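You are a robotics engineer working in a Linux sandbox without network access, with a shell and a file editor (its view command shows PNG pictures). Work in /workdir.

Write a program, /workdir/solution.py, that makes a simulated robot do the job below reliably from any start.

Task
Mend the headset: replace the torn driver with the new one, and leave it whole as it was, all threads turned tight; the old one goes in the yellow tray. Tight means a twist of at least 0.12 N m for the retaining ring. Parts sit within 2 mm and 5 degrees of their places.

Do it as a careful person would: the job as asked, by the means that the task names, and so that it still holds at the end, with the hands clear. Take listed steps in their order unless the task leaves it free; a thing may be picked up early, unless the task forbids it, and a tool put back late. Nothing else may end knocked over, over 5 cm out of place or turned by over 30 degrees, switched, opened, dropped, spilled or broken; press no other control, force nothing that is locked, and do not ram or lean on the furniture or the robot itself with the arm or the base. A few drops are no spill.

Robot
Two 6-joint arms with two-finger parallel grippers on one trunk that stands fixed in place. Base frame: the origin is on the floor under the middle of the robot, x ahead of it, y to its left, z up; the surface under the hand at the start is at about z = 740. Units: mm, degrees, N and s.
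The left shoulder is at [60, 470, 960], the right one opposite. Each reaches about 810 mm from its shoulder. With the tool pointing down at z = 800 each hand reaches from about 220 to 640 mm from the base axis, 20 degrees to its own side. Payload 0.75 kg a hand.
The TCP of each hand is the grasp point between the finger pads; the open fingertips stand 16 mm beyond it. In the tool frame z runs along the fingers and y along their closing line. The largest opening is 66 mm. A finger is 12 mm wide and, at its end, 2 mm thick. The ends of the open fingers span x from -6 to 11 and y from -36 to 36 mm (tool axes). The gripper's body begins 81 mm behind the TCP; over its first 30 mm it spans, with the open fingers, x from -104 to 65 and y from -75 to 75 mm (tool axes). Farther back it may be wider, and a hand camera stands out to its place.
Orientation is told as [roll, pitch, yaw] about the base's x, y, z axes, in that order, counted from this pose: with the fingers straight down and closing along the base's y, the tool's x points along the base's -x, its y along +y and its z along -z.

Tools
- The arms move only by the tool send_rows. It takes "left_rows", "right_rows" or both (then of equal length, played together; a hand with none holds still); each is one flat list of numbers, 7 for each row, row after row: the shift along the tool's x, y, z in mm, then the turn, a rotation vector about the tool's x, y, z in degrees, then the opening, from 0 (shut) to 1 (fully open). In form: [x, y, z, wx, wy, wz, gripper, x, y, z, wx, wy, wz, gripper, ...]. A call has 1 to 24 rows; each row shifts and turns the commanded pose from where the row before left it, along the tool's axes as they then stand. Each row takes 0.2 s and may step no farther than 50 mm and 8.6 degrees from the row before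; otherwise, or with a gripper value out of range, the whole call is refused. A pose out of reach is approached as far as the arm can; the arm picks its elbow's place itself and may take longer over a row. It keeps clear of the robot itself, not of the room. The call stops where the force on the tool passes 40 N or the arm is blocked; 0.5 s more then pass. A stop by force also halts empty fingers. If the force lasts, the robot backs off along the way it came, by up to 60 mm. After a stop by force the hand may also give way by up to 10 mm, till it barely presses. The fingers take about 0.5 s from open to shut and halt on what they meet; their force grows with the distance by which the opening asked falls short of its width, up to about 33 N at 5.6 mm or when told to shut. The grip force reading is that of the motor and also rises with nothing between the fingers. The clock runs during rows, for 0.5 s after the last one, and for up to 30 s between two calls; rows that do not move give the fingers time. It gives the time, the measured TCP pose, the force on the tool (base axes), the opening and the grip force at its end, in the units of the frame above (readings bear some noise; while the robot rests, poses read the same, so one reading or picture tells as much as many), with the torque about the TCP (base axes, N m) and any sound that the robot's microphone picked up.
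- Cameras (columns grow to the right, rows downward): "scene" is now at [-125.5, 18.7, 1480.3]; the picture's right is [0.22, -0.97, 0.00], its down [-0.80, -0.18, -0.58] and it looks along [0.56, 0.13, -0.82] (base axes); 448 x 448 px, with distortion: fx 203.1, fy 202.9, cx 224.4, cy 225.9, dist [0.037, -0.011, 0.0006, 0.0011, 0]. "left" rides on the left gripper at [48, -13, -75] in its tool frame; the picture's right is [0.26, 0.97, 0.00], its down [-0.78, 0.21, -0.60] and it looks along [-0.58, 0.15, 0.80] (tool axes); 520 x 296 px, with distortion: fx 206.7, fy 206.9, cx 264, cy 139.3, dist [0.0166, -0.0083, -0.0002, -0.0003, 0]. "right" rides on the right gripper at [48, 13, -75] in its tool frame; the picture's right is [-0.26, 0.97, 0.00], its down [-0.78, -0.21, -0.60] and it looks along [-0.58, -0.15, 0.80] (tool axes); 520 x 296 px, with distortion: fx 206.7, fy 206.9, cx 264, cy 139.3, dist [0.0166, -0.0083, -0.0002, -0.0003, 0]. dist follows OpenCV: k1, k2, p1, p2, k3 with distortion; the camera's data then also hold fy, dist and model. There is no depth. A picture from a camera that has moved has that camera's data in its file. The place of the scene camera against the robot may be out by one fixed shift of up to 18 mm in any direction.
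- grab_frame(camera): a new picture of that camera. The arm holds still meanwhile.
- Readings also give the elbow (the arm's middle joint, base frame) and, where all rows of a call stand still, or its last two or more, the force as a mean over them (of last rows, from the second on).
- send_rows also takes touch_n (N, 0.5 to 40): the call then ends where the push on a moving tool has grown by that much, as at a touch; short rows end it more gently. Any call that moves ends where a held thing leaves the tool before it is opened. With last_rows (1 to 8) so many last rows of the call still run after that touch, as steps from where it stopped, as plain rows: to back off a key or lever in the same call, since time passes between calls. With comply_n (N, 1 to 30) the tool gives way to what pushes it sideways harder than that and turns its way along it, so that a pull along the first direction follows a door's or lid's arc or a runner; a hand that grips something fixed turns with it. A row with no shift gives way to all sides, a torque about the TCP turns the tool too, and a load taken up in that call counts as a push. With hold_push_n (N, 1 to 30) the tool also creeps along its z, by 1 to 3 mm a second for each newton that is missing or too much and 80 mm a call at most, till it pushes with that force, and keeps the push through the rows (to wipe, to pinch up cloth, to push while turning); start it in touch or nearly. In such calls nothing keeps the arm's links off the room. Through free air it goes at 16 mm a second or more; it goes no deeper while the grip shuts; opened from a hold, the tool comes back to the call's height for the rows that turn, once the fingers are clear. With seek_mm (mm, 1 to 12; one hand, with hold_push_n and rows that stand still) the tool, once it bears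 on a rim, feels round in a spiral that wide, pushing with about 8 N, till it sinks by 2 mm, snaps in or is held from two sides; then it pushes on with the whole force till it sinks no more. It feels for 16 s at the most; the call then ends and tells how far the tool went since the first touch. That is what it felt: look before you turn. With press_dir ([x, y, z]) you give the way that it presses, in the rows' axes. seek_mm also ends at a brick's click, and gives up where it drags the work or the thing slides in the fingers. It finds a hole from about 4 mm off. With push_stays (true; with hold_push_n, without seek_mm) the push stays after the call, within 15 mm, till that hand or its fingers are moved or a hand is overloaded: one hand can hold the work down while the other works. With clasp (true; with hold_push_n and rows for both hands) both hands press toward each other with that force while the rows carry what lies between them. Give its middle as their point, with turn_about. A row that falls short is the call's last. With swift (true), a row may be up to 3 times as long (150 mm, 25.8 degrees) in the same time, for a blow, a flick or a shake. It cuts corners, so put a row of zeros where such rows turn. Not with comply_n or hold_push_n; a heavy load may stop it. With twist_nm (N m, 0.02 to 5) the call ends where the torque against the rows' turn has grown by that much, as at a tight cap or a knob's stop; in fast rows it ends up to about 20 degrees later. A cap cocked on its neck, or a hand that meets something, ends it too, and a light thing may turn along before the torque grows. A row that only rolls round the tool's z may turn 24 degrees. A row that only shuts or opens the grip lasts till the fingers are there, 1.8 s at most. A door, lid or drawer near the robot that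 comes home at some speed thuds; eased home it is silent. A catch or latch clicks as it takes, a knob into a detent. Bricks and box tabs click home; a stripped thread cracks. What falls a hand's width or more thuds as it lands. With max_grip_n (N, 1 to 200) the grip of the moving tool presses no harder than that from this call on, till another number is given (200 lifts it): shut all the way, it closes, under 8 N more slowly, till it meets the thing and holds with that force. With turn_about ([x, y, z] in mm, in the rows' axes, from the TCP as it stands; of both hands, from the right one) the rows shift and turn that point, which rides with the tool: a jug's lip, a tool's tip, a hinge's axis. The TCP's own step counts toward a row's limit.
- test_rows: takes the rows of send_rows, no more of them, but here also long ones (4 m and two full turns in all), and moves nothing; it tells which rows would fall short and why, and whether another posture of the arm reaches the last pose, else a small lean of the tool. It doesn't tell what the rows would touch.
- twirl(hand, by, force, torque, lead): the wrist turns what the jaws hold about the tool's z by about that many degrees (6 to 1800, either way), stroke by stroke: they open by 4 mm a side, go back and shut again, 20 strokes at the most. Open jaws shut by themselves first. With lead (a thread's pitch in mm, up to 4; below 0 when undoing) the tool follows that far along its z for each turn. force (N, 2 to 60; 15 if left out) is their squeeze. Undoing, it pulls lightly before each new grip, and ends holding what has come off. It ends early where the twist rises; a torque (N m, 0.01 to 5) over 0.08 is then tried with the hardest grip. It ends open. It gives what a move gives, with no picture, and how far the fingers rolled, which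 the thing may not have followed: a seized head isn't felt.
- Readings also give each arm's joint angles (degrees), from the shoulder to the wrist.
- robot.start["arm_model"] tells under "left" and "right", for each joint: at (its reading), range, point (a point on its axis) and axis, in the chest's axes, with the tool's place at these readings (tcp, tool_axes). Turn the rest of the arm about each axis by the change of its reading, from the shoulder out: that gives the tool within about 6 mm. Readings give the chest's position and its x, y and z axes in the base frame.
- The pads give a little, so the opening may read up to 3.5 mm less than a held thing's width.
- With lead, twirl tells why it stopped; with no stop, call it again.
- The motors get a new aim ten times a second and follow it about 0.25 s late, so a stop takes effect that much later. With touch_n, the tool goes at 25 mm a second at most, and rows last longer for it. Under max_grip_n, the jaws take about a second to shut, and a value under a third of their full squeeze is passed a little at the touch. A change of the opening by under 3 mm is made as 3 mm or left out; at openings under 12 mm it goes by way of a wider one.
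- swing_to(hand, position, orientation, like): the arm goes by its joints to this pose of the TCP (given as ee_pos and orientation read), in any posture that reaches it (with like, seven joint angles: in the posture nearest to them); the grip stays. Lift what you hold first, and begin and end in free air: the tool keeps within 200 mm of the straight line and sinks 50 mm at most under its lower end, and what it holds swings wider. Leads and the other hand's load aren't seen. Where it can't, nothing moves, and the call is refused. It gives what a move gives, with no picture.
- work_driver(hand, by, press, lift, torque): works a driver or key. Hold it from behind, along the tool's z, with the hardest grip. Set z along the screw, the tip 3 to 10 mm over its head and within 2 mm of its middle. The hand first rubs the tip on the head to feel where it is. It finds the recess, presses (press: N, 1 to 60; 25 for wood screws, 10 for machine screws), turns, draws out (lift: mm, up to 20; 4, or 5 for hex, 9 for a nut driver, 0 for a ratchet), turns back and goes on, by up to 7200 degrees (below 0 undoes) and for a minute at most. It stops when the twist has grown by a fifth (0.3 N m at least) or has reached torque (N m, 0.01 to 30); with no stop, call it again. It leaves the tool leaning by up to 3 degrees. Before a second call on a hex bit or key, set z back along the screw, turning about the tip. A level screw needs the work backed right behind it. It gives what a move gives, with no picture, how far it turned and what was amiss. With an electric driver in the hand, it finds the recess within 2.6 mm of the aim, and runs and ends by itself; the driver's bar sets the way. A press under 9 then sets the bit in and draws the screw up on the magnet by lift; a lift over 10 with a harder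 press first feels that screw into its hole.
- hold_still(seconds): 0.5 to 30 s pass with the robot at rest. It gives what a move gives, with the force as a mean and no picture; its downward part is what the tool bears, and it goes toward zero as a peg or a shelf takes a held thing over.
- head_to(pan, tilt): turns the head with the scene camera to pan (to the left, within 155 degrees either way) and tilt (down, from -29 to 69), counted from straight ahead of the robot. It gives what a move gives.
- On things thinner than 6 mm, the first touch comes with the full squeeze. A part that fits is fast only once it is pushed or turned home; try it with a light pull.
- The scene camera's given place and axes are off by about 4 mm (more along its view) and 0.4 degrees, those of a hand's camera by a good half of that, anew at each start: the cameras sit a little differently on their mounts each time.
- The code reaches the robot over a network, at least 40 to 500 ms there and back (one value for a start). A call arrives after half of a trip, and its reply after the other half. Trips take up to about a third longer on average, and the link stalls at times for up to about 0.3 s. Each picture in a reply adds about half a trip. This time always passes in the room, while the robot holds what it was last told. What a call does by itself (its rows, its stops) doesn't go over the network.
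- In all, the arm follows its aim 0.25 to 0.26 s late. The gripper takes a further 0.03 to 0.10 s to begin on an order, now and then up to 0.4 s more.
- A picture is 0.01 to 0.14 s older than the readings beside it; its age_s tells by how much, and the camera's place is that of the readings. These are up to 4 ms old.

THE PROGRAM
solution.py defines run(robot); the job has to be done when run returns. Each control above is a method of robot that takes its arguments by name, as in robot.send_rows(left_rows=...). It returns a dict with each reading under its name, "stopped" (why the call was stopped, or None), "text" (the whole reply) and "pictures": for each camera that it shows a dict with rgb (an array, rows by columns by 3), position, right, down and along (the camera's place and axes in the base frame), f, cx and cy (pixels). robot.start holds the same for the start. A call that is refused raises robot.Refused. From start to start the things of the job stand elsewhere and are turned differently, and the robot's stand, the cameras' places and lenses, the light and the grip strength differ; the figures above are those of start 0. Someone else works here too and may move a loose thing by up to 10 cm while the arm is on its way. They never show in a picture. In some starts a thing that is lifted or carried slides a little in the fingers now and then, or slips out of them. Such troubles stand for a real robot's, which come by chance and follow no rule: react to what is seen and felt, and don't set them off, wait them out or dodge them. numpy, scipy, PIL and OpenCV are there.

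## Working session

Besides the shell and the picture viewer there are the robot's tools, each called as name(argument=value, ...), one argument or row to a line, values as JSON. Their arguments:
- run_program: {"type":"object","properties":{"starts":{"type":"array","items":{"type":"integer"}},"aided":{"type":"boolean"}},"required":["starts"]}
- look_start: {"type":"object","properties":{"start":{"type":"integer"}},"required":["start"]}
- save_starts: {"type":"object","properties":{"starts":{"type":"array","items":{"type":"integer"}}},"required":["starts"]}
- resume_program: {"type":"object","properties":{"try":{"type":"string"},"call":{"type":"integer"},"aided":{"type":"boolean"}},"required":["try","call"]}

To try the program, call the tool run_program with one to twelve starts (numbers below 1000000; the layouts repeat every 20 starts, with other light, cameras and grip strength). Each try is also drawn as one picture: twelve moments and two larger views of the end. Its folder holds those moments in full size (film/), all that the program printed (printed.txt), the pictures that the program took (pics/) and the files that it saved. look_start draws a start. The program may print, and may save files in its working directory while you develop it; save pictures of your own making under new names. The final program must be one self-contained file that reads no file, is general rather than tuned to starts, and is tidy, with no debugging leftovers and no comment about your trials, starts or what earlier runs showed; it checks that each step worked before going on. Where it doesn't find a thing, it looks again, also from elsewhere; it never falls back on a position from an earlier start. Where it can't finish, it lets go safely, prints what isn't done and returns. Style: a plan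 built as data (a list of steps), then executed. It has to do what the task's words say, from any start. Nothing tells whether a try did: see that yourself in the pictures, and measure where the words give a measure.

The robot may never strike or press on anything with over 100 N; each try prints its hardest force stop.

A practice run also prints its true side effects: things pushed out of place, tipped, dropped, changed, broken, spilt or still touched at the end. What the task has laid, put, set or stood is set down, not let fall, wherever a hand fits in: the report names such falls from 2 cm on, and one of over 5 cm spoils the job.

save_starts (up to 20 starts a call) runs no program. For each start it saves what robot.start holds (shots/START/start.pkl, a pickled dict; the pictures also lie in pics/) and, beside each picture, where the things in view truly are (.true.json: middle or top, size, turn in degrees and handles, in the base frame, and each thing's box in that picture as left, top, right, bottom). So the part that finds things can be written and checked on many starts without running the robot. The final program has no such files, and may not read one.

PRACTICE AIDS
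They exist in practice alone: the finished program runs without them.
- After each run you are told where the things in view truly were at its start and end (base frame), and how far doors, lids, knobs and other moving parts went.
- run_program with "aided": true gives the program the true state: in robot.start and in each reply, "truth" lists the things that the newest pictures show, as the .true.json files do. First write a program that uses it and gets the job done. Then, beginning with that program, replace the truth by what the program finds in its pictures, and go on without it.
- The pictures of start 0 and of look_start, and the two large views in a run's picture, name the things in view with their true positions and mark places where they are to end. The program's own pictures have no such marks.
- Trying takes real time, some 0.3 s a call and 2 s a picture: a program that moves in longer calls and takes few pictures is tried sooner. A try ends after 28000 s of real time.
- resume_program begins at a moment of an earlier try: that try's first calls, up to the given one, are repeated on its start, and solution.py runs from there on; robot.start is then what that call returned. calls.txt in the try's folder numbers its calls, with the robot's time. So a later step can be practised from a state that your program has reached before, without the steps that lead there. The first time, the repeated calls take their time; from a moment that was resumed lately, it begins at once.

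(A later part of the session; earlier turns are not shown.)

```bash
cd /workdir && cat src/d_job.py; cat exp/rec.py; cat mk.sh; cat show.py
```

```text
# ---------------------------------------------------------------- the parts

class Part:
    """A round part: its looks and size, how the fingers take it, and where it is."""

    def __init__(self, name, shape, pattern, radius, height, seat, depth, width, aside=0.0, ahead=TIP_X):
        self.name, self.shape, self.pattern = name, shape, pattern
        self.radius, self.height, self.seat = radius, height, seat
        self.depth, self.width, self.aside, self.ahead = depth, width, aside, ahead
        self.in_cup = True
        self.top, self.normal = None, UP
        self.in_tool = None

    def hull(self, top):
        return np.array([top + self.radius * bearing(angle) - down * UP
                         for angle in range(0, 360, 15) for down in (0, min(self.height, 13))])


def upright(normal):
    """The least turn that brings this direction to point up."""
    axis = np.cross(normal, UP)
    return turn(np.degrees(axis * np.arctan2(np.linalg.norm(axis), normal[2])
                           / max(np.linalg.norm(axis), 1e-9)))


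# ---------------------------------------------------------------- the job

class Mender:
    """The worker hand takes the torn cup apart while the helper holds the headset down."""

    HOLD_FORCE = 18.0
    TIGHT = 0.25
    STROKE = 100

    def __init__(self, robot):
        self.robot = robot
        self.worker, self.helper = Hand(robot, "left"), Hand(robot, "right")
        self.worker.other, self.helper.other = self.helper, self.worker
        self.pad = Part("ear pad", pad_shape,
                        (("grey", 32, 46, 0.7), ("wood", 0, 20, 0.15), ("wood", 56, 64, 0.15)),
                        49, 26, PAD_TOP, depth=9.3, width=18.9, aside=39)
        self.ring = Part("retaining ring", ring_shape, (("red", 19, 25, 1), ("grey", 33, 45, -0.3)),
                         26, 13.5, RING_TOP, depth=8, width=51, ahead=0)
        self.torn = Part("torn driver", torn_driver_shape, (("grey", 0, 19, 1), ("grey", 30, 40, -0.7)),
                         20, 16, DRIVER_TOP, depth=6.3, width=38.5)
        self.new = Part("new driver", new_driver_shape,
                        (("gold", 0, 13, 1), ("red", 19, 25, -1), ("gold", 26, 34, -1)),
                        20, 16, DRIVER_TOP, depth=6.3, width=38.5)
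        self.new.in_cup = False
        self.cup, self.way, self.tray = None, None, None
        self.scene_shift = np.zeros(3)
        self.holding = None

    # -- where things are

    @property
    def good_cup(self):
        return self.cup - CUP_SPACING * self.way

    @property
    def yaw(self):
        return heading(self.way) % 180 - 90

    def set_headset(self, middle, yaw):
        self.way = bearing(yaw + 90) * np.sign(bearing(yaw + 90) @ self.way)
        self.cup = flat(middle) + CUP_SPACING / 2 * self.way

    def rest(self, hand):
        hand.travel(vec(280, 350 * hand.side, 930), tool_axes(), opening=1)

    def scene_views(self):
        """Views from the head, in the arms' frame, with the free hands out of the way."""
        for hand in self.worker, self.helper:
            if not hand.part and not (self.holding and hand is self.helper):
                self.rest(hand)
        for pan, tilt in (0, 50), (25, 55), (-25, 55):
            self.worker.hear(self.robot.head_to(pan=pan, tilt=tilt))
            yield self.scene_view(self.robot.grab_frame(camera="scene"))

    def scene_view(self, reply):
        picture = reply["pictures"]["scene"]
        view = View(picture, View(picture).white_balance())
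        view.place += self.scene_shift
        return view

    def overviews(self, hand, place):
        """Wide views of the table around a place: first the hand's own, then the head's."""
        for back, aside in (110, 0), (190, 0), (110, 130), (30, 0):
            y = place[1] + aside * hand.side
            if self.holding:
                y = hand.side * max(hand.side * y, hand.side * self.cup[1] + 20)
            hand.travel(vec(np.clip(place[0] - back, 240, 430), y, 950), tool_axes(), opening=1)
            yield hand.look()
        yield from self.scene_views()

    def survey(self):
        """Finds the headset and both trays from the head, and gives each hand its role."""
        for view in itertools.chain([self.scene_view(self.robot.start)], self.scene_views()):
            low = Map(view, TABLE + 15)
            cups, spares, tray = Map(view, RING_TOP).cups(), low.tray("blue"), low.tray("gold")
            if cups and spares and tray:
                break
        else:
            raise Trouble("the headset and the two trays are not all in sight")
        self.cup, self.way = flat(cups[1]), unit(cups[1] - cups[0])
        self.new.top, self.tray = at_height(spares[0], TABLE + 22), tray[0]
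        if self.way[1] * self.worker.side < 0:
            self.worker, self.helper = self.helper, self.worker
        self.rest(self.helper)

    def find_headset(self, hand):
        for view in self.overviews(hand, self.cup - CUP_SPACING / 2 * self.way):
            cups = Map(view, RING_TOP).cups(self.way)
            if cups:
                self.cup, self.way = flat(cups[1]), unit(cups[1] - cups[0])
                return
        raise Trouble("the headset is not in sight")

    def calibrate(self, hand):
        """Looks at the headset from four sides and fits the arm's errors to what it sees."""
        near = 1 if hand is self.worker else -1
        before = self.cup - CUP_SPACING / 2 * self.way
        headset, views, fingers = vec(*before[:2], self.yaw), [], []
        hand.calibration = np.zeros(15)
        for back, across, z, yaw in (45, 35, 900, 0), (0, 62, 838, 0), (0, 62, 838, -65), (0, 62, 838, 70):
            self.set_headset(headset, headset[2])
            over = at_height(headset, z) + near * across * self.way - vec(back, 0, 0)
            hand.travel(over, tool_axes(yaw * hand.side), opening=1)
            view = hand.look()
            finger_sighting = hand.sight_fingers(view)
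            if finger_sighting[0].sure(30):
                fingers.append(finger_sighting)
            sighting = Sighting(view, headset_shape, at_height(headset, RING_TOP), turn(headset[2] * UP))
            sighting.sweep(12 if views else 56, 2).refine([10] * 3 + [4] * 3, (10, 6, 4, 3, 2, 2))
            misfit = np.inf
            if sighting.sure(70):
                views.append((sighting, (view.place, view.axes)))
                headset, misfit = hand.calibrate(views, fingers, headset)
            if misfit > 5:
                self.find_headset(hand)
                raise Trouble("the headset is not where it was")
        shift = flat(headset) - before
        if hand is self.worker and np.linalg.norm(shift) < 45:
            self.scene_shift += shift
            self.new.top, self.tray = self.new.top + shift, self.tray + shift
        elif np.linalg.norm(shift) < 45:
            hand.calibration[12:] -= shift
            hand.tcp = hand.tcp - shift
            headset = headset - shift
        self.set_headset(headset, headset[2])
        if hand is self.worker:
            self.rest(hand)

    def sight_cup(self, view, reach=12):
        """Measures the worker's cup in a view. Returns the middle of its face."""
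        if self.pad.in_cup:
            sighting = Sighting(view, closed_cup_shape, at_height(self.cup, RING_TOP))
            sighting.sweep(reach, 1).refine([4, 4, 2, 0.5, 0.5, 0.1], (6, 4, 3, 2, 2))
        else:
            sighting = Sighting(view, cup_face_shape, at_height(self.cup, CUP_FACE), turn(self.yaw * UP))
            sighting.sweep(reach, 1).refine([3, 3, 1.5, 0.4, 0.4, 4], (4, 3, 2, 2))
        if not sighting.sure(35, 0.55):
            raise Trouble("the cup is not where it was")
        if not self.pad.in_cup:
            self.way = turn((heading(sighting.axes[:, 0]) - self.yaw) * UP) @ self.way
        self.cup = flat(sighting.centre)
        return sighting.centre - (RING_TOP - CUP_FACE) * UP * self.pad.in_cup

    def look_at_cup(self, yaw):
        """The worker's empty hand measures its cup from above, searching for it if need be."""
        for last_chance in False, True:
            self.worker.travel(at_height(self.cup, CLEAR_HEIGHT), tool_axes(yaw), opening=1)
            view = self.worker.look()
            try:
                return view, self.sight_cup(view)
            except Trouble:
                if last_chance:
                    raise
                self.let_go()
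                self.find_headset(self.worker)

    def find(self, hand, part, yaw):
        """Measures a loose part from close above, searching for it if it is not there."""
        def measure(top, reach):
            hand.travel(at_height(top, CLEAR_HEIGHT), tool_axes(yaw), opening=1)
            view = hand.look()
            for z in top[2], TABLE + part.height, CUP_FACE + part.height:
                sighting = Sighting(view, part.shape, at_height(top, z)).sweep(reach)
                if sighting.refine([5, 5, 5, 4, 4, 0.1], (8, 5, 3, 2, 2)).sure(30):
                    return sighting

        def guesses():
            last = part.top
            yield last
            for view in self.overviews(hand, last):
                guess = Map(view, TABLE + part.height).best(part.pattern, last)
                if guess is not None:
                    yield guess

        for guess in guesses():
            sighting = measure(guess, 50)
            if sighting and apart(sighting.centre, guess) > 8:
                sighting = measure(sighting.centre, 8)
            if sighting:
                part.top, part.normal = sighting.centre, sighting.axes[:, 2]
                return
        raise Trouble(f"the {part.name} is not in sight")

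    def free_spot(self, part, for_helper=False):
        """A bare piece of table near the cup, with room for the part and the fingers."""
        worker = self.worker
        for x, aside in (250, -40 if for_helper else 110), (340, 20 if for_helper else 170):
            worker.travel(vec(x, self.cup[1] + aside * worker.side, 960), tool_axes(), opening=1)
            table = Map(worker.look(), TABLE)
            room = table.room()
            for cup in self.cup, self.good_cup:
                room = np.minimum(room, np.linalg.norm(Map.GRID - cup[:2], axis=-1) - 52)
            points = table.points[::2, ::2].reshape(-1, 3)
            reach = [np.linalg.norm((points - hand.chain.shoulder)[:, :2], axis=1)
                     for hand in (worker, self.helper)[:1 + for_helper]]
            spare = table.at(room, points) - part.radius - (8 if for_helper else 28)
            if for_helper:
                for side in -1, 1:
                    spare = np.minimum(spare, table.at(room, points + side * vec(0, 32, 0)) - 20)
                cost = np.maximum(np.max(reach, 0), 540) - 4 * np.minimum(spare, 10)
            else:
                spare[(points - self.cup) @ self.way < 0] = -1
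                cost = np.linalg.norm(flat(self.cup) - points * [1, 1, 0], axis=1) - 3 * np.minimum(spare, 12)
            usable = (spare > 0) & (reach[0] > 230) & (np.max(reach, 0) < 630)
            if usable.any():
                return points[usable][cost[usable].argmin()]
        raise Trouble(f"there is no room to put down the {part.name}")

    # -- holding the headset

    def hold(self):
        """The helper presses the good cup's pad down with its shut fingertips."""
        helper = self.helper
        if self.holding and helper.aim_known:
            return
        self.let_go()

        def awkwardness(swing):
            axes = tool_axes(self.yaw + swing, 43, heading(-self.way) + swing)
            q, short = helper.joints_for(on_pad(at_height(self.good_cup, RING_TOP), axes), axes)
            return 100 * short + max(0, 40 - q[4]) + max(0, 42 - q[2]) + 0.3 * abs(swing + 15 * helper.side)

        def on_pad(ring_top, axes):
            return ring_top + 39 * self.way + (PAD_TOP - RING_TOP) * UP - axes @ vec(TIP_X, 0, TIP)

        swing = min(range(-30, 31, 5), key=awkwardness)
        axes = tool_axes(self.yaw + swing, 43, heading(-self.way) + swing)
        helper.travel(at_height(self.good_cup - 8 * self.way, CLEAR_HEIGHT + 12), axes, opening=1)
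        sighting = Sighting(helper.look(), closed_cup_shape, at_height(self.good_cup, RING_TOP))
        sighting.sweep(14, 1).refine([5, 5, 3, 1, 1, 0.1], (6, 4, 3, 2, 2))
        if not sighting.sure():
            self.find_headset(helper)
            raise Trouble("the good cup is not where it was")
        tcp = on_pad(sighting.centre, axes)
        helper.move(tcp + 22 * UP, axes, opening=0)
        helper.move(tcp + 9 * UP, axes, 8)
        helper.settle(tcp + 4 * UP, axes, 1, 2)
        self.holding = tcp + UP, axes
        for force in 3, self.HOLD_FORCE:
            helper.push(*self.holding, -force * UP)
        if abs(helper.tcp[2] - tcp[2]) > 5 or apart(helper.tcp, tcp) > 7:
            self.let_go()
            raise Trouble("the helper missed the pad")

    def let_go(self):
        if self.holding:
            tcp, axes = self.holding
            self.holding = None
            self.helper.move(tcp + 12 * UP, axes, 4)
            self.helper.move(tcp + 40 * UP - 30 * self.way, axes)
            self.rest(self.helper)

    # -- taking and putting

    def grip_pose(self, part, top, axes):
        return top - part.depth * UP + part.aside * self.way - axes @ vec(part.ahead, 0, TIP)

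    def grip(self, hand, part, yaw):
        """Closes the fingers on a part whose top has just been measured."""
        axes = tool_axes(yaw)
        if part.normal[2] < np.cos(np.radians(5)):
            axes = upright(part.normal).T @ axes
        axes = hand.leaned(self.grip_pose(part, part.top, axes) + 18 * UP, axes)
        tcp = self.grip_pose(part, part.top, axes)
        hand.move(tcp + 22 * UP, axes, opening=min(1, (part.width + 15) / FULL_GAP))
        hand.settle(tcp + 14 * UP, axes, 1, 2.5)
        hand.move(tcp + 2 * UP, axes, 5)
        if hand.settle(tcp, axes, 0.6, 0.8) > 2.5 or abs(hand.tcp[2] - tcp[2]) > 2.5:
            raise Trouble(f"the fingers do not get round the {part.name}")
        hand.set_gap(0)
        if abs(hand.gap - part.width) > 3:
            raise Trouble(f"the fingers missed the {part.name}")
        centre = hand.axes.T @ (part.top - hand.tcp)
        centre[1] = part.aside * np.sign(centre[1])
        hand.part, part.in_tool = part, (centre, hand.axes.T @ upright(part.normal).T)

    def check_held(self, hand):
        """Notes where a part was lost if the fingers have closed on nothing."""
        part = hand.part
        if abs(hand.gap - part.width) > 4:
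            hand.part, part.in_cup = None, False
            part.top = at_height(hand.tcp + hand.axes @ part.in_tool[0], TABLE + part.height)
            raise Trouble(f"the {part.name} slipped out of the fingers")

    def sight_held(self, hand, view):
        """Measures how the part sits in the fingers. Returns its top, or None if unsure."""
        part = hand.part
        centre, axes = part.in_tool
        start = hand.tcp + hand.axes @ centre, hand.axes @ axes
        for reach in 0, 9:
            sighting = Sighting(view, part.shape, *start).sweep(reach, 1)
            if sighting.refine([3, 3, 3, 4, 4, 0.1], (8, 5, 3, 2, 2)).sure(30):
                part.in_tool = hand.axes.T @ (sighting.centre - hand.tcp), hand.axes.T @ sighting.axes
                return sighting.centre

    def pose_for(self, hand, top, yaw):
        """The tool's pose that has the held part level with its top at this point."""
        centre, axes = hand.part.in_tool
        level = upright(tool_axes(yaw) @ axes[:, 2]) @ tool_axes(yaw)
        level = hand.leaned(top - level @ centre, level)
        return top - level @ centre, level

    def carry(self, hand, place, yaw, over):
        """Lifts the held part's foot to a height and takes it across to a place."""
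        part = hand.part
        top = at_height(place, over + part.height)
        rise = top[2] - (hand.tcp + hand.axes @ part.in_tool[0])[2]
        if rise > 2:
            hand.move(hand.tcp + min(rise, 12) * UP, stride=3)
            hand.move(hand.tcp + max(rise - 12, 0) * UP, stride=6)
            self.check_held(hand)
        hand.move(*self.pose_for(hand, top, yaw), stride=20)
        self.check_held(hand)

    def release(self, hand):
        part = hand.part
        part.top, part.normal, hand.part = hand.tcp + hand.axes @ part.in_tool[0], UP, None
        hand.set_gap(part.width + 14)
        hand.move(hand.tcp + 20 * UP, stride=6)

    def set_down(self, hand, spot, yaw):
        """Lowers the held part until it stands on the spot, and lets it go."""
        part = hand.part
        top = spot + part.height * UP
        hand.move(*self.pose_for(hand, top + 10 * UP, yaw), stride=8)
        self.check_held(hand)
        self.sight_held(hand, hand.look())
        tcp, axes = self.pose_for(hand, top, yaw)
        hand.settle(tcp + 5 * UP, axes, 1.5, 2, 3)
        hand.push(tcp, axes, -4 * UP, 2)
        self.check_held(hand)
        if hand.tcp[2] > tcp[2] + 6:
            raise Trouble(f"something is in the way of the {part.name}")
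        self.release(hand)

    def park(self, part, spot, yaw):
        part.in_cup = False
        self.carry(self.worker, spot, yaw, part.seat - part.height + 18 + 3 * (part is self.pad))
        self.set_down(self.worker, spot, yaw)

    def take_from_cup(self, part, yaw):
        """Grips a part in the cup, or one that has slipped, wherever it lies."""
        if part.in_cup:
            face = self.look_at_cup(yaw)[1]
            part.top, part.normal = face + (part.seat - CUP_FACE) * UP, UP
        else:
            self.find(self.worker, part, yaw)
        self.grip(self.worker, part, yaw)

    def line_up(self, part, yaw, gaps, within):
        """Brings the held part over the cup's middle by sight, nearer at each look."""
        worker = self.worker
        face = at_height(self.cup, CUP_FACE)
        for gap in gaps + gaps[-1:] * 3:
            tcp, axes = self.pose_for(worker, face + (part.seat - CUP_FACE + gap) * UP, yaw)
            worker.settle(tcp, axes, within, 0.9)
            self.check_held(worker)
            view = worker.look()
            top = self.sight_held(worker, view)
            if top is None:
                raise Trouble(f"the {part.name} cannot be made out in the fingers")
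            if part is not self.pad:
                view.hide(part.hull(top), 2)
                face = self.sight_cup(view, 4)
            if gap == gaps[-1] and apart(top, face) < 1.5 * within:
                break
        return face

    def lower_into_cup(self, part, yaw, gaps, rest, within=0.4):
        """Lines the held part up and lowers it until it rests that far over its seat."""
        worker = self.worker
        for _ in range(3):
            face = self.line_up(part, yaw, gaps, within)
            tcp, axes = self.pose_for(worker, face + (part.seat - CUP_FACE + rest) * UP, yaw)
            worker.settle(tcp + (gaps[-1] - rest - 3.5) * UP, axes, within, 0.9, 1)
            worker.push(tcp, axes, -3 * UP, 1.5)
            self.check_held(worker)
            if worker.tcp[2] < tcp[2] + 2.2:
                return tcp, axes
            gaps = gaps[-1:]
        raise Trouble(f"the {part.name} does not go in")

    # -- the steps

    def pull_off_pad(self):
        pad, worker = self.pad, self.worker
        spot = self.free_spot(pad)
        self.hold()
        self.take_from_cup(pad, self.yaw)
        helper_height = self.helper.tcp[2]
        worker.move(worker.tcp + 11 * UP, stride=2)
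        if self.helper.tcp[2] > helper_height + 2:
            raise Trouble("the ear pad does not come off")
        self.park(pad, spot, self.yaw)

    def roll(self, degrees, rise=0.0, step=10, **options):
        count = int(np.ceil(abs(degrees) / step))
        row = vec(0, 0, -rise / count, 0, 0, -degrees / count, self.worker.opening)
        return self.worker.send([row] * count, **options)

    def grip_ring_anew(self, yaw, top):
        worker = self.worker
        worker.set_gap(FULL_GAP)
        axes = tool_axes(yaw)
        tcp = self.grip_pose(self.ring, top, axes)
        self.roll(yaw - heading(-worker.axes[:, 0]), step=20)
        worker.settle(tcp, axes, 0.6, 1, 4)
        worker.set_gap(0)

    def unscrew_ring(self):
        ring, worker = self.ring, self.worker
        first, last = sorted((0, self.STROKE * worker.side))
        spot = self.free_spot(ring)
        self.hold()
        self.take_from_cup(ring, first)
        for stroke in range(16 if ring.in_cup else 0):
            if stroke:
                self.grip_ring_anew(first, ring.top + min(stroke, 2) * UP)
            self.roll(self.STROKE, 0.8)
            if stroke % 2 and stroke > 2:
                heights = vec(worker.tcp[2], self.helper.tcp[2])
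                ring.in_tool = vec(0, 0, TIP - ring.depth), worker.axes.T
                worker.move(worker.tcp + 7 * UP, stride=2)
                rise = vec(worker.tcp[2], self.helper.tcp[2]) - heights
                if rise[0] > 4.5 and rise[1] < 1:
                    break
        else:
            if ring.in_cup:
                raise Trouble("the retaining ring does not come off")
        self.park(ring, spot, heading(-worker.axes[:, 0]))

    def take_out_torn_driver(self):
        self.let_go()
        spot = self.free_spot(self.torn, for_helper=True)
        self.take_from_cup(self.torn, 0)
        self.park(self.torn, spot, 0)
        self.rest(self.worker)

    def bin_torn_driver(self):
        helper, torn = self.helper, self.torn
        for view in self.overviews(helper, self.tray):
            tray = Map(view, TABLE + 22).tray("gold")
            if tray:
                break
        else:
            raise Trouble("the yellow tray is not in sight")
        self.tray = tray[0]
        yaw = helper.side * ((helper.side * (tray[1] - 90) + 70) % 180 - 70)
        self.find(helper, torn, 0)
        self.grip(helper, torn, 0)
        self.carry(helper, torn.top + vec(0, 90 * helper.side, 0), 0, TABLE + 12)
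        self.carry(helper, self.tray, yaw, TABLE + 37)
        self.set_down(helper, self.tray, yaw)
        self.rest(helper)

    def fetch(self, part, yaw, cup_yaw):
        self.hold()
        self.look_at_cup(cup_yaw)
        self.find(self.worker, part, yaw)
        self.grip(self.worker, part, yaw)
        self.carry(self.worker, self.cup, cup_yaw, part.seat - part.height + 18)

    def seat_new_driver(self):
        self.fetch(self.new, 80 * self.worker.side, 0)
        self.lower_into_cup(self.new, 0, (11, 7.5), 0)
        self.release(self.worker)
        self.new.in_cup = True

    def screw_on_ring(self):
        ring, worker = self.ring, self.worker
        last, first = sorted((0, self.STROKE * worker.side))
        self.fetch(ring, first, first)
        tcp, axes = self.lower_into_cup(ring, first, (15, 11.5), 2.5)
        worker.part, ring.in_cup = None, True
        top = at_height(self.cup, RING_TOP)
        for stroke in range(12):
            if stroke:
                self.grip_ring_anew(first, top + UP)
            if self.roll(-self.STROKE, -0.8, 4.5, twist_nm=self.TIGHT)["stopped"]:
                break
        else:
            raise Trouble("the retaining ring does not get tight")
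        worker.set_gap(FULL_GAP)

    def press_on_pad(self):
        pad, worker = self.pad, self.worker
        self.fetch(pad, self.yaw, self.yaw)
        self.lower_into_cup(pad, self.yaw, (17,), 3, 0.6)
        self.release(worker)
        pad.in_cup = True
        axes = tool_axes(self.yaw)
        tcp = at_height(self.cup, PAD_TOP) - axes @ vec(TIP_X, 0, TIP)
        worker.move(tcp + 14 * UP, axes, opening=1)
        worker.settle(tcp + 7 * UP, axes, 0.8, 2)
        for force in 5, 15, 25:
            worker.push(tcp, axes, -force * UP)
        worker.move(tcp + 15 * UP, axes, 4)

    def clear_hands(self):
        self.rest(self.worker)
        self.let_go()

    def recover(self):
        """Frees the hands: whatever is held is set down first."""
        for hand in self.worker, self.helper:
            if not (self.holding and hand is self.helper):
                hand.part = None
                hand.set_gap(hand.gap + 14)
                hand.move(hand.tcp + 20 * UP, stride=6)


def run(robot):
    job = Mender(robot)
    plan = [
        ("find the headset and the trays", job.survey),
        ("calibrate the working arm", lambda: job.calibrate(job.worker)),
        ("calibrate the helping arm", lambda: job.calibrate(job.helper)),
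        ("pull off the ear pad", job.pull_off_pad),
        ("unscrew the retaining ring", job.unscrew_ring),
        ("take out the torn driver", job.take_out_torn_driver),
        ("put the torn driver in the yellow tray", job.bin_torn_driver),
        ("seat the new driver", job.seat_new_driver),
        ("screw the retaining ring tight", job.screw_on_ring),
        ("press the ear pad on", job.press_on_pad),
        ("take the hands away", job.clear_hands),
    ]
    for number, (name, step) in enumerate(plan):
        for _ in range(4):
            try:
                step()
                print("done:", name)
                break
            except (Trouble, robot.Refused) as trouble:
                print(f"trouble ({name}): {trouble}")
                job.recover()
        else:
            print("not done:", "; ".join(name for name, _ in plan[number:]))
            return

# ---- development harness
import pickle, time, traceback, sys
np.set_printoptions(precision=2,suppress=True,linewidth=220)
LOG=[]; NOTES=[]; TRACE=open('trace.txt','w'); STATE={}
def trace(*a): print(len(LOG),*a,file=TRACE); TRACE.flush()
_print=print
def print(*a,**k):
    if 'file' not in k: _print(len(LOG),*a,file=TRACE); _print(len(LOG),*a)
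    else: _print(*a,**k)
def extra(o): return [l[:300] for l in o['text'].split('\n') if not l.startswith(('t:','left_','right_','chest','head pan','left joints','right joints','stops so far'))]
class Rec:
    def __init__(s,r): s._r=r; s.start=r.start; s.Refused=r.Refused; s.last=r.start; s.truth=r.start.get('truth'); STATE['r']=s
    def __getattr__(s,n):
        f=getattr(s._r,n)
        def call(**k):
            o=f(**k); LOG.append((n,k,o))
            if 'truth' in o and o.get('pictures'): s.truth=o['truth']
            if 'left_ee_pos' in o:
                s.last=o
                if extra(o): trace('   reply',n,extra(o))
            return o
        return call
def note(tag,**k): NOTES.append((tag,len(LOG),k))
def state(H): return '%s p %s tilt %.1f lag %s F %s Tz %s gap %s'%(H.name[0],H.tcp.round(1),tilt_of(H.axes),H.lag(),H.force,STATE['r'].last[H.name+'_torque'][2],H.gap)
def wrap(cls,name,after):
    f=getattr(cls,name)
    def g(s,*a,**k):
        n=len(LOG); o=f(s,*a,**k); after(s,o,n,*a,**k); return o
    setattr(cls,name,g)
def short_truth():
    T=STATE['r'].truth or []
    c=[t for t in T if t['name']=='good driver']
    return ' '.join('%s%s/%d/%d'%(t['name'].split()[0][:4],[int(x) for x in t['centre']],t['yaw'],t['tilt']) for t in T if 'centre' in t and t['name'] in ('retaining ring','ear pad','new driver','torn driver') and not (c and apart(c[0]['centre'],t['centre'])<3)).replace(', ',',')
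def on_look(H,v,n):
    note('snap look',hand=H.name,q=H.q,gap=H.gap,cal=H.calibration.copy()); v.index=len(LOG); trace('look',H.name[0],H.tcp.round(1),short_truth())
wrap(Hand,'look',on_look)
def on_refine(s,o,n,*a,**k):
    note('sight',index=getattr(s.view,'index',0),shape=s.shape.__name__,centre=s.centre,axes=s.axes,hidden=np.packbits(s.view.hidden>0))
    trace('     sight',s.shape.__name__[:-6],s.matched,round(s.share,2),s.centre,turn_vector(upright(s.axes[:,2]).T)[:2].round(1))
wrap(Sighting,'refine',on_refine)
wrap(Hand,'settle',lambda H,o,n,tcp,*a,**k:trace('  settle',len(LOG)-n,'calls, err',H.tcp-tcp))
wrap(Hand,'push',lambda H,o,n,tcp,ax,F,*a,**k:trace('  push',F[2],'err',H.tcp-tcp,state(H)))
wrap(Hand,'set_gap',lambda H,o,n,g,**k:trace('  gap',round(g),state(H)) if g==0 else None)
wrap(Hand,'calibrate',lambda H,o,n,*a:trace('  cal',H.calibration,o))
wrap(Mender,'roll',lambda s,o,n,d,*a,**k:trace('  roll',round(d),'yaw %.1f'%heading(-s.worker.axes[:,0]),state(s.worker)) if s.worker.opening==0 else None)
wrap(Mender,'free_spot',lambda s,o,n,*a,**k:trace('  spot',o,'cup',s.cup))
_run=run
def run(robot):
    try: _run(Rec(robot))
    except Exception: traceback.print_exc(file=sys.stdout)
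    pickle.dump((robot.start,LOG,NOTES),open('log.pkl','wb'))
#!/bin/bash
# mk.sh dev [extra] | final
cd /workdir
if [ "$1" = final ]; then cat src/*.py > solution.py; else cat src/*.py exp/rec.py $2 > solution.py; fi
python3 -m pyflakes solution.py 2>/dev/null; python3 -m py_compile solution.py
import sys
from dev import *
def frames(run):
    s,LOG,N=pickle.load(open(f'runs/{run}/log.pkl','rb'))
    return s,LOG,[(tag[5:],i,k) for tag,i,k in N if tag.startswith('snap ')]
def view_of(s,LOG,i,k):
    r=Fake(s); H=Hand(r,k['hand']); H.calibration=k['cal']; H.q=k['q']; H.gap=k['gap']; r.next=LOG[i-1][2]; return H,H.look()
if __name__=='__main__':
    s,LOG,F=frames(sys.argv[1])
    if len(sys.argv)==2: print([(i,t,k['hand'][0]) for t,i,k in F]); sys.exit()
    cols=int(sys.argv[2]); sc=float(sys.argv[3]); box=eval(sys.argv[4]); ims=[]
    for i in map(int,sys.argv[5:]):
        im=list(LOG[i-1][2]['pictures'].values())[0]['rgb']
        if box: im=im[box[1]:box[3],box[0]:box[2]]
        im=cv2.resize(np.ascontiguousarray(im),None,fx=sc,fy=sc,interpolation=cv2.INTER_CUBIC); cv2.putText(im,str(i),(3,14),0,.5,(255,255,0),1); ims.append(im)
    sheet(ims,cols)
```

```bash
cd /workdir && ls runs/011 && cut -c1-210 runs/011/trace.txt | head -150
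```

```text
ls: cannot access 'runs/011': No such file or directory
```

```bash
cd /workdir && ls runs; ls runs/* | tail -30
```

```text
002_start0
003_start0
003_start3
003_start5
004_start3
005_start3
006_start3
007_start3
008_start3
009_start3
010_start3
011_start3
printed.txt
solution.py

runs/009_start3:
calls.txt
film
film.png
log.pkl
pics
printed.txt
solution.py

runs/010_start3:
calls.txt
film
film.png
log.pkl
pics
printed.txt
solution.py

runs/011_start3:
calls.txt
film
film.png
log.pkl
pics
printed.txt
solution.py
trace.txt
```

```bash
cd /workdir && cut -c1-200 runs/011_start3/trace.txt | head -140
```

```text
1 done: find the headset and the trays
3 look l [302.3  73.1 895.8] new[424,265,754]/-78/0 reta[350,102,771]/-94/0 ear[350,102,777]/-94/0 torn[350,102,767]/-94/0
3      sight open_fingers 62 0.91 [ 3.44 -0.16 -2.68] [0.  0.1]
3      sight headset 175 0.97 [334.77  45.97 780.12] [-1.4  3.5]
3   cal [ 0.18  0.11  0.02 -3.81 -0.74 -0.01 -3.34  0.17  2.67 -0.01 -0.05  0.02 -0.05 -0.07 -0.21] (array([355.05,  51.33,  -3.08]), np.float64(0.17420047672389918))
5 look l [358.7 113.9 833.2] new[424,265,754]/-78/0 reta[350,102,771]/-94/0 ear[350,102,777]/-94/0 torn[350,102,767]/-94/0
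5      sight open_fingers 65 0.96 [ 0.08  0.02 -0.1 ] [ 0.1 -0. ]
5      sight headset 150 0.99 [355.93  50.78 778.69] [ 0.1 -0. ]
5   cal [ 0.    0.07  0.02 -3.96 -0.79 -0.75 -3.37  0.27  2.7   0.04 -0.05  0.04 -0.01 -0.   -0.87] (array([356.96,  51.76,  -3.71]), np.float64(0.6285437080565105))
7 look l [361.8 113.5 838. ] new[424,265,754]/-78/0 reta[350,102,771]/-94/0 ear[350,102,777]/-94/0 torn[350,102,767]/-94/0
7      sight open_fingers 57 0.84 [ 0.04 -0.01 -0.03] [0.  0.1]
7      sight headset 188 0.97 [356.09  51.7  778.98] [-0.1  0.8]
7   cal [ 0.03  0.17 -0.03 -4.2  -1.18 -0.1  -3.64  0.06  2.61 -0.09  0.15 -0.01 -0.01  0.   -0.35] (array([358.72,  51.03,  -3.21]), np.float64(1.2220927615949329))
9 look l [362.5 111.2 841.2] new[424,265,754]/-78/0 reta[350,102,771]/-94/0 ear[350,102,777]/-94/0 torn[350,102,767]/-94/0
9      sight open_fingers 68 1.0 [ 0.05  0.05 -0.01] [0.  0.1]
9      sight headset 127 1.0 [358.8   51.2  778.18] [0.4 0.2]
9   cal [ 0.01  0.09  0.09 -4.25 -1.33  0.06 -3.7   0.02  2.6  -0.11  0.19 -0.03 -0.   -0.   -0.57] (array([359.23,  51.25,  -3.04]), np.float64(1.1621307515626493))
10 done: calibrate the working arm
12 look r [313.5  15.3 896.2] new[424,265,754]/-78/0 reta[350,102,771]/-94/0 ear[350,102,777]/-94/0 torn[350,102,767]/-94/0
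12      sight open_fingers 61 0.9 [-1.18 -2.08 -0.72] [-0. -0.]
12      sight headset 166 1.0 [357.56  29.25 776.58] [-3.6 -3.3]
12   cal [-0.25 -0.19 -0.18  4.5  -1.32  0.2   1.13  1.96  0.65 -0.03  0.05 -0.07  0.1   0.01  0.06] (array([341.12,  49.3 ,  -1.83]), np.float64(0.17667712799568636))
14 look r [343.1 -14.7 835. ] new[424,265,754]/-78/0 reta[350,102,771]/-94/0 ear[350,102,777]/-94/0 torn[350,102,767]/-94/0
14      sight open_fingers 68 1.0 [ 0.02  0.   -0.12] [-0.  0.]
14      sight headset 165 0.99 [341.01  49.11 778.73] [-0.2 -0.7]
14   cal [-0.05 -0.18 -0.34  4.68 -1.15  0.09  1.13  1.91  0.7  -0.05  0.05 -0.08  0.02 -0.01 -0.95] (array([338.36,  50.76,  -1.62]), np.float64(1.6843390580962663))
16 look r [336.2 -12.8 833.4] new[424,265,754]/-78/0 reta[350,102,771]/-94/0 ear[350,102,777]/-94/0 torn[350,102,767]/-94/0
16      sight open_fingers 52 0.76 [ 0.02 -0.   -0.04] [-0.  0.]
16      sight headset 194 0.93 [338.39  50.62 778.02] [-0.1  0.2]
16   cal [-0.   -0.22 -0.24  4.69 -1.33  0.22  1.17  2.04  0.79  0.02 -0.   -0.06  0.   -0.   -0.72] (array([338.25,  51.21,  -1.74]), np.float64(1.9995782034631704))
18 look r [337.8  -7.8 839. ] new[424,265,754]/-78/0 reta[350,102,771]/-94/0 ear[350,102,777]/-94/0 torn[350,102,767]/-94/0
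18      sight open_fingers 68 1.0 [-0.01 -0.01 -0.01] [-0. -0.]
18      sight headset 128 1.0 [338.1   50.8  776.72] [-1.2  0. ]
18   cal [ 0.01 -0.25 -0.23  4.64 -1.43  0.3   1.05  2.13  0.74  0.06  0.09 -0.03 -0.   -0.   -0.94] (array([338.57,  51.46,  -1.83]), np.float64(2.3632287246318775))
18 done: calibrate the helping arm
20 look l [249.4 225.5 958.2] new[424,265,754]/-78/0 reta[350,102,771]/-94/0 ear[350,102,777]/-94/0 torn[350,102,767]/-94/0
20   spot [305. 230. 740.] cup [361.22 113.21   0.  ]
22 look r [359.2 -19.  851.9] new[424,265,754]/-78/0 reta[350,102,771]/-94/0 ear[350,102,777]/-94/0 torn[350,102,767]/-94/0
22      sight closed_cup 98 0.95 [357.95  -9.33 779.25] [ 0.1 -0.4]
25   settle 1 calls, err [-0.05 -0.59 -0.71]
26   push -3.0 err [-0.72 -1.14 -0.12] r p [363.9  18.6 803.5] tilt 42.7 lag [ 0.03  0.84  0.45  0.04 -0.31 -0.19] F [-4.6 -4.6  6.5] Tz 0.0 gap 0.0
27   push -18.0 err [-0.58 -1.16 -0.23] r p [364.   18.5 803.4] tilt 42.8 lag [ 0.07  3.37  1.99 -1.98 -0.67 -0.22] F [-1.4 -4.  27.8] Tz 0.14 gap 0.0
29 look l [359.8 114.  826.9] new[424,265,754]/-78/0 reta[350,102,771]/-94/0 ear[350,102,777]/-94/0 torn[350,102,767]/-94/0
29      sight closed_cup 119 0.98 [362.51 113.28 778.28] [-0.2 -0.1]
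32   settle 2 calls, err [ 0.39 -0.54 -1.39]
38   settle 5 calls, err [ 0.19 -0.12  0.12]
39   gap 0 l p [367.2 152.  797. ] tilt 0.1 lag [-0.35 -1.02  0.57 -0.41 -0.31  0.1 ] F [ 5.5 -7.3  0. ] Tz 0.03 gap 18.9
40    reply send_rows ['heard: pop']
45 look l [309.8 269.1 782.4] new[424,265,754]/-78/0 reta[350,103,771]/-94/0 ear[296,221,763]/-94/0 torn[350,103,767]/-94/0
45      sight pad 34 0.67 [305.7  230.51 775.56] [-1.   0.7]
46   settle 1 calls, err [-1.17 -0.63 -0.61]
47   push -4.0 err [-2.04 -0.07  0.07] l p [307.3 268.4 773.6] tilt 0.7 lag [-0.19  0.4   0.3  -0.75 -0.44  0.71] F [-2.6  1.6  3. ] Tz 0.09 gap 18.9
49 done: pull off the ear pad
52 look l [250.7 224.4 962. ] new[424,265,754]/-78/0 reta[350,103,771]/-94/0 ear[293,221,753]/-94/0 torn[350,103,767]/-94/0
52   spot [530. 170. 740.] cup [362.51 113.28   0.  ]
54 look l [364.1 112.6 828.6] new[424,265,754]/-78/0 reta[350,103,771]/-94/0 ear[293,221,753]/-94/0 torn[350,103,767]/-94/0
54      sight cup_face 182 0.96 [362.42 113.82 765.14] [-0.1  0.4]
57   settle 2 calls, err [ 0.3   0.37 -1.21]
61   settle 3 calls, err [-0.01 -0.21  0.44]
62   gap 0 l p [362.9 113.7 787.3] tilt 0.4 lag [ 0.26 -1.05  0.34 -0.3   0.05 -0.28] F [ 4.6 -6.8 -0.2] Tz 0.22 gap 51.1
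63   roll 100 yaw 98.7 l p [362.8 113.6 788.2] tilt 0.3 lag [ 0.22 -1.09  0.45 -0.23 -0.12  1.  ] F [ 4.3 -4.7  0.9] Tz -0.11 gap 51.1
69   settle 4 calls, err [-0.36  0.07 -0.64]
70   gap 0 l p [361.9 113.9 786.6] tilt 0.3 lag [ 0.14  0.22  0.53 -0.43 -0.17  0.33] F [0.1 0.8 2.3] Tz -0.05 gap 50.7
71   roll 100 yaw 99.7 l p [362.5 113.3 787.3] tilt 0.4 lag [ 0.06  0.14  0.66 -0.19 -0.11  0.46] F [-0.7  0.3  1.5] Tz -0.06 gap 50.7
77   settle 4 calls, err [ 0.27 -0.47  1.74]
78   gap 0 l p [364.3 113.9 791.3] tilt 0.7 lag [ 0.06 -0.7   0.26 -0.27 -0.24  0.14] F [ 5.6 -6.8  0. ] Tz -0.03 gap 50.3
79   roll 100 yaw 100.2 l p [362.9 115.2 791.8] tilt 0.4 lag [-0.01 -0.74  0.26 -0.19 -0.74  0.3 ] F [-1.4  0.9 -0.3] Tz -0.07 gap 50.3
85   settle 4 calls, err [ 0.94 -1.15  0.5 ]
86   gap 0 l p [363.7 113.4 789.4] tilt 0.5 lag [ 0.35  0.1   0.24 -0.1  -0.57  0.13] F [-1.5  2.1  2.5] Tz 0.05 gap 51.1
87   roll 100 yaw 99.5 l p [363.2 114.  789.3] tilt 0.6 lag [ 0.35  0.02  0.18 -0.15 -0.6   0.7 ] F [0.2 2.  0.5] Tz -0.11 gap 51.1
93 look l [527.5 169.2 766.3] new[424,265,754]/-78/0 reta[516,155,751]/-59/0 ear[293,221,753]/-94/0 torn[351,103,767]/-94/0
93      sight ring 92 0.94 [527.37 169.14 757.09] [0.1 0.1]
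94   settle 1 calls, err [-0.32  0.72 -1.44]
95   push -4.0 err [-0.4   0.49 -1.37] l p [529.7 170.6 761.4] tilt 0.8 lag [ 0.09  0.55  0.99 -0.49 -0.44  0.07] F [ 4.5 -2.3 10.3] Tz 0.0 gap 51.1
97 done: unscrew the retaining ring
103 look l [248.3  76.9 962.2] new[424,265,754]/-78/0 reta[519,156,747]/-58/0 ear[293,221,753]/-94/0 torn[349,101,767]/-94/0
103   spot [275.  20. 740.] cup [362.42 113.82   0.  ]
105 look l [357.8 119.8 824.6] new[424,265,754]/-78/0 reta[519,156,747]/-58/0 ear[293,221,753]/-94/0 torn[349,101,767]/-94/0
105      sight cup_face 175 0.97 [360.87 111.85 765.1 ] [-0.1  0.5]
110   settle 4 calls, err [-0.3  -0.21  1.18]
119   settle 8 calls, err [-0.24 -0.85  0.18]
120   gap 0 l p [365.3 111.1 784.5] tilt 0.3 lag [-0.13  0.32 -0.34 -0.42  0.13  0.36] F [-1.7  0.8  0.8] Tz -0.01 gap 38.5
125 look l [280.9  20.9 773.6] new[424,265,754]/-78/0 reta[519,156,747]/-58/0 ear[293,221,753]/-94/0 torn[264,12,755]/-94/0
125      sight torn_driver 20 0.38 [279.96  22.07 762.69] [-2.3 -0.5]
125      sight torn_driver 20 0.38 [280.06  22.14 762.65] [-2.6 -0.2]
126   settle 1 calls, err [ 0.17  0.53 -1.93]
127   push -4.0 err [-0.14  0.71  1.17] l p [279.3  20.8 766.9] tilt 0.1 lag [-0.08  0.61  0.83 -0.1  -0.74  0.08] F [-0.5 -0.4  7.2] Tz -0.09 gap 38.5
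131 done: take out the torn driver
133 look r [ 294.9 -196.3  949.5] new[424,265,754]/-78/0 reta[519,156,747]/-58/0 ear[293,221,753]/-94/0 torn[262,12,748]/-94/0
135 look r [273.5  19.6 827.5] new[424,265,754]/-78/0 reta[519,156,747]/-58/0 ear[293,221,753]/-94/0 torn[262,12,748]/-94/0
135      sight torn_driver 62 0.86 [276.44  20.45 756.9 ] [-0.1 -2.2]
140   settle 4 calls, err [ 0.63  0.53 -0.07]
147   settle 6 calls, err [0.25 0.31 0.63]
148   gap 0 r p [279.1  20.5 767.6] tilt 0.3 lag [ 0.24 -1.03  0.32  0.58 -0.11  0.05] F [2.2 6.6 0.6] Tz 0.05 gap 38.5
156 look r [ 413.4 -185.2  781.4] new[424,265,754]/-78/0 reta[519,156,747]/-58/0 ear[293,221,753]/-94/0 torn[389,-197,762]/-99/3
156      sight torn_driver 51 0.94 [ 410.14 -184.78  770.48] [-0.2  0.8]
158   settle 2 calls, err [ 0.17 -0.94 -0.26]
159   push -4.0 err [-1.82 -1.13  0.95] r p [ 411.1 -189.6  771.9] tilt 1.9 lag [ 0.06  1.07 -0.01 -0.34 -0.19  0.38] F [-5.9 -5.2  8.9] Tz -0.06 gap 38.5
163 done: put the torn driver in the yellow tray
165 look r [352.5 -19.9 841.3] new[424,265,754]/-78/0 reta[519,156,747]/-58/0 ear[293,221,753]/-94/0 torn[387,-201,752]/-99/0
165      sight closed_cup 95 0.94 [356.9  -10.45 779.09] [ 0.1 -0.3]
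168   settle 1 calls, err [ 0.71  0.59 -0.81]
169   push -3.0 err [ 1.7  -0.45  0.1 ] r p [365.8  18.  803.6] tilt 42.8 lag [ 0.03  0.55  0.73  0.13 -0.22  0.03] F [1.4 1.3 3.1] Tz 0.13 gap 0.0
170   push -18.0 err [ 1.69 -0.63  0.07] r p [365.8  17.8 803.6] tilt 42.9 lag [ 0.06  3.15  2.07 -2.16 -0.42 -0.  ] F [ 1.5  2.4 22.6] Tz 0.05 gap 0.0
172 look l [358.5 110.9 829.4] new[424,265,754]/-78/0 reta[519,156,747]/-58/0 ear[293,221,753]/-94/0 torn[387,-201,752]/-99/0
172      sight cup_face 188 0.96 [361.71 111.81 764.95] [-0.1  0.4]
174 look l [430.5 276.1 830.8] new[424,265,754]/-78/0 reta[519,156,747]/-58/0 ear[293,221,753]/-94/0 torn[387,-201,752]/-99/0
174      sight new_driver 138 0.99 [431.74 277.58 762.07] [-0.5  0.8]
176   settle 1 calls, err [-0.41  0.02 -1.42]
185   settle 8 calls, err [ 0.27  0.37 -0.12]
186   gap 0 l p [431.8 280.8 771.5] tilt 0.2 lag [ 0.24  0.25  0.23 -1.14  0.1   0.76] F [-2.6  1.5  2.8] Tz 0.01 gap 38.5
197   settle 8 calls, err [ 0.13 -0.27  0.48]
198 look l [364.9 111.7 795.5] new[349,101,777]/-158/1 reta[519,156,747]/-58/0 ear[293,221,753]/-94/0 torn[387,-201,752]/-99/0
198      sight new_driver 92 0.87 [361.23 111.58 786.28] [0.9 0. ]
198      sight cup_face 114 0.96 [362.14 111.27 764.91] [-0.   0.5]
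206   settle 8 calls, err [ 2.04 -2.42  1.33]
207 look l [367.9 109.1 792.5] new[352,98,774]/-158/1 reta[519,156,747]/-58/0 ear[293,221,753]/-94/0 torn[387,-201,752]/-99/0
207      sight new_driver 91 0.86 [364.32 108.83 783.18] [-0.5 -1. ]
207      sight cup_face 105 0.95 [361.94 111.21 765.02] [0.  0.5]
209   settle 2 calls, err [-0.09  0.08 -0.15]
210 look l [365.5 111.5 791.3] new[349,101,773]/-158/1 reta[519,156,747]/-58/0 ear[293,221,753]/-94/0 torn[387,-201,752]/-99/0
210      sight new_driver 94 0.89 [361.82 111.27 782.18] [0.2 0. ]
210      sight cup_face 123 0.96 [361.99 111.21 765.14] [-0.   0.5]
211   settle 1 calls, err [-0.47  0.35  0.71]
212   push -3.0 err [ 0.35 -0.23  2.56] l p [366.1 111.2 786.4] tilt 1.1 lag [-0.02  0.22  0.94 -0.42 -0.38  0.37] F [ 0.8 -1.   2.7] Tz 0.05 gap 38.5
220   settle 8 calls, err [-0.06  0.43 -0.42]
221 look l [365.6 111.8 790.7] new[350,101,773]/-158/1 reta[519,156,747]/-58/0 ear[293,221,753]/-94/0 torn[387,-201,752]/-99/0
221      sight new_driver 95 0.89 [361.9  111.71 781.64] [0.1 0.2]
221      sight cup_face 122 0.96 [361.73 111.43 764.88] [-0.   0.5]
222   settle 1 calls, err [ 0.65 -0.67  1.95]
223   push -3.0 err [0.15 0.26 1.78] l p [365.6 111.9 785.3] tilt 1.2 lag [ 0.09  0.42  0.73 -0.63  0.04  0.57] F [ 1.9 -3.8  5.6] Tz 0.01 gap 38.5
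225 done: seat the new driver
228 look l [361.2 111.2 830.3] new[349,101,767]/-158/0 reta[519,156,747]/-58/0 ear[293,221,753]/-94/0 torn[387,-201,752]/-99/0
228      sight cup_face 182 0.95 [361.33 111.32 765.27] [-0.   0.2]
230 look l [528.7 172.1 825. ] new[349,101,767]/-158/0 reta[519,156,747]/-58/0 ear[293,221,753]/-94/0 torn[387,-201,752]/-99/0
230      sight ring 114 1.0 [528.98 170.33 751.85] [-0.1  0.2]
239   settle 8 calls, err [-0.08 -1.41  1.79]
244   settle 4 calls, err [ 0.41 -0.41  0.08]
245   gap 0 l p [528.3 169.8 760.1] tilt 0.5 lag [-0.23 -1.57  0.72 -0.97 -0.05  0.58] F [10.8 -6.8 -0.1] Tz -0.09 gap 51.1
252   settle 4 calls, err [0.04 0.22 0.63]
```

```bash
cd /workdir && cut -c1-200 runs/011_start3/trace.txt | sed -n '141,300p'; cat dev.py
```

```text
253 look l [361.5 111.1 802.1] new[349,101,767]/-158/0 reta[349,101,788]/-58/0 ear[293,221,753]/-94/0 torn[387,-201,752]/-99/0
253      sight ring 90 0.92 [361.41 111.45 794.67] [ 0.5 -0.1]
253      sight cup_face 81 0.92 [361.29 111.17 765.03] [-0.   0.2]
261   settle 8 calls, err [-0.45  1.35  0.48]
262 look l [360.9 112.2 797.9] new[349,101,767]/-158/0 reta[349,102,784]/-58/0 ear[293,221,753]/-94/0 torn[387,-201,752]/-99/0
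262      sight ring 89 0.91 [360.81 112.57 790.42] [0.7 0.4]
262      sight cup_face 81 0.92 [361.25 110.96 765.05] [0.  0.2]
270   settle 8 calls, err [-1.01  0.76 -0.71]
271 look l [360.3 111.5 796.7] new[349,101,767]/-158/0 reta[348,101,783]/-58/0 ear[293,221,753]/-94/0 torn[387,-201,752]/-99/0
271      sight ring 88 0.9 [360.17 111.83 789.19] [0.7 0.2]
271      sight cup_face 80 0.92 [361.43 111.11 765.  ] [0.  0.2]
273   settle 2 calls, err [-0.16 -0.04  0.35]
274 look l [361.3 110.8 797.8] new[349,101,767]/-158/0 reta[349,100,784]/-58/1 ear[293,221,753]/-94/0 torn[387,-201,752]/-99/0
274      sight ring 87 0.89 [361.31 110.96 790.45] [-0.3 -0. ]
274      sight cup_face 81 0.94 [361.28 111.05 765.12] [-0.   0.2]
275   settle 1 calls, err [0.56 0.07 0.18]
276   push -3.0 err [-0.47  1.06  0.56] l p [360.8 111.9 788.9] tilt 0.7 lag [ 0.14  0.4   0.48 -0.66  0.04  0.14] F [-1.1  2.3  1.7] Tz 0.02 gap 51.1
277   roll -100 yaw 0.5 l p [361.  111.5 786.9] tilt 0.7 lag [ 0.19  0.15  0.68 -0.86  0.02 -0.08] F [ 0.  -0.9 -0.1] Tz 0.09 gap 51.1
283   settle 4 calls, err [0.14 0.05 0.56]
284   gap 0 l p [361.3 110.9 787.8] tilt 0.3 lag [ 0.32  0.27  0.15 -0.49 -0.31  0.29] F [-3.3  4.8  1.6] Tz -0.07 gap 50.3
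285    reply send_rows ['stopped in row 23 (left hand): the torque grew by the amount asked; the commanded pose is now the measured one']
285   roll -100 yaw 1.2 l p [360.8 110.8 786.6] tilt 0.3 lag [0. 0. 0. 0. 0. 0.] F [-2.5  3.5 -1.4] Tz 0.05 gap 50.3
286 done: screw the retaining ring tight
290 look l [359.2 113.5 822. ] new[349,101,767]/-159/0 reta[349,100,771]/104/0 ear[293,221,753]/-94/0 torn[387,-201,752]/-99/0
290      sight cup_face 187 0.98 [360.88 111.11 765.23] [-0.1  0.4]
293 look l [298.4 232.5 827.6] new[349,101,767]/-159/0 reta[349,100,771]/104/0 ear[293,221,753]/-94/0 torn[387,-201,752]/-99/0
293      sight pad 81 0.65 [302.51 229.71 765.24] [-0.1 -0.6]
297   settle 3 calls, err [ 0.79 -0.33  0.91]
303   settle 5 calls, err [ 0.03 -0.32  0.17]
304   gap 0 l p [307.6 268.1 772.2] tilt 0.6 lag [ 0.29 -1.14 -0.08  0.16 -0.01 -0.09] F [ 4.2 -3.7  0. ] Tz -0.08 gap 12.9
304 trouble (press the ear pad on): the fingers missed the ear pad
309 look l [356.9 112.5 824.3] new[349,101,767]/-159/0 reta[349,100,771]/104/0 ear[293,220,753]/-94/0 torn[387,-201,752]/-99/0
309      sight cup_face 187 0.98 [360.75 111.21 765.15] [-0.   0.5]
312 look l [302.5 232.  828.5] new[349,101,767]/-159/0 reta[349,100,771]/104/0 ear[293,220,753]/-94/0 torn[387,-201,752]/-99/0
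312      sight pad 88 0.71 [303.14 228.97 763.76] [0.2 5.2]
316   settle 3 calls, err [ 0.72 -0.3   1.93]
325   settle 8 calls, err [ 0.98 -0.49  1.52]
326   gap 0 l p [311.8 266.7 772.2] tilt 4.8 lag [-0.27 -1.16 -0.74  0.09 -0.2  -0.32] F [-2.2  0.  -0.3] Tz 0.11 gap 12.9
326 trouble (press the ear pad on): the fingers missed the ear pad
331 look l [357.1 114.5 824.5] new[349,101,767]/-159/0 reta[349,100,771]/104/0 ear[298,219,753]/-90/0 torn[387,-201,752]/-99/0
331      sight cup_face 185 0.98 [360.64 111.21 765.31] [-0.1  0.4]
334 look l [303.6 229.3 831.2] new[349,101,767]/-159/0 reta[349,100,771]/104/0 ear[298,219,753]/-90/0 torn[387,-201,752]/-99/0
334      sight pad 83 0.65 [307.68 228.1  764.12] [0.1 5. ]
336   settle 1 calls, err [-0.59  0.21 -1.86]
338   settle 1 calls, err [-0.33  0.37 -0.43]
339   gap 0 l p [314.6 268.3 769.9] tilt 5.2 lag [-0.25 -0.16 -0.75  0.41 -0.12 -0.37] F [-5.2  3.   0.8] Tz -0.05 gap 12.6
339 trouble (press the ear pad on): the fingers missed the ear pad
344 look l [356.5 114.  825.9] new[349,101,767]/-159/0 reta[349,100,771]/104/0 ear[300,221,753]/-88/0 torn[387,-201,752]/-99/0
344      sight cup_face 186 0.98 [360.76 111.17 765.15] [-0.   0.4]
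347 look l [308.3 229.1 832.4] new[349,101,767]/-159/0 reta[349,100,771]/104/0 ear[300,221,753]/-88/0 torn[387,-201,752]/-99/0
347      sight pad 83 0.66 [309.3  229.84 765.13] [ 0.3 -1.1]
350   settle 2 calls, err [-0.09 -0.2  -1.06]
355   settle 4 calls, err [ 0.47  0.   -0.55]
356   gap 0 l p [314.7 268.8 771.3] tilt 0.3 lag [-0.2  -0.22 -0.46 -0.08 -0.02  0.34] F [-1.9  1.6  0. ] Tz -0.06 gap 12.9
356 trouble (press the ear pad on): the fingers missed the ear pad
358 not done: press the ear pad on; take the hands away
import glob,pickle
def load(*parts):
    ns={}
    exec(compile(''.join(open(f).read() for f in parts or sorted(glob.glob('/workdir/src/*.py'))),'sol','exec'),ns); return ns
globals().update({k:v for k,v in load().items() if not k.startswith('__')})
np.set_printoptions(precision=2,suppress=True,linewidth=220)
def draw(view,sights=(),s=2,box=None):
    im=np.clip(view.rgb,0,255).astype(np.uint8).copy(); edge=(view.hidden>0)^ndimage.binary_erosion(view.hidden>0,border_value=1); im[edge]=(0,120,255)
    im=cv2.resize(im,None,fx=s,fy=s,interpolation=cv2.INTER_CUBIC)
    for si in sights:
        for _,uv,_,_,_ in si.edges():
            for q in uv: cv2.circle(im,tuple(np.round((q+.5)*s-.5).astype(int).tolist()),1,(0,255,0),-1)
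    return im if box is None else im[box[1]*s:box[3]*s,box[0]*s:box[2]*s]
def sheet(ims,cols,dst='/workdir/v/a.png'):
    h=max(i.shape[0] for i in ims);w=max(i.shape[1] for i in ims)
    ims=[np.pad(i,((0,h-i.shape[0]),(0,w-i.shape[1]),(0,0))) for i in ims]+[np.zeros((h,w,3),np.uint8)]*(-len(ims)%cols)
    cv2.imwrite(dst,np.vstack([np.hstack(ims[i:i+cols]) for i in range(0,len(ims),cols)])[...,::-1])
class Fake:
    def __init__(s,start): s.start=start; s.next=None
    def grab_frame(s,camera): return s.next
```

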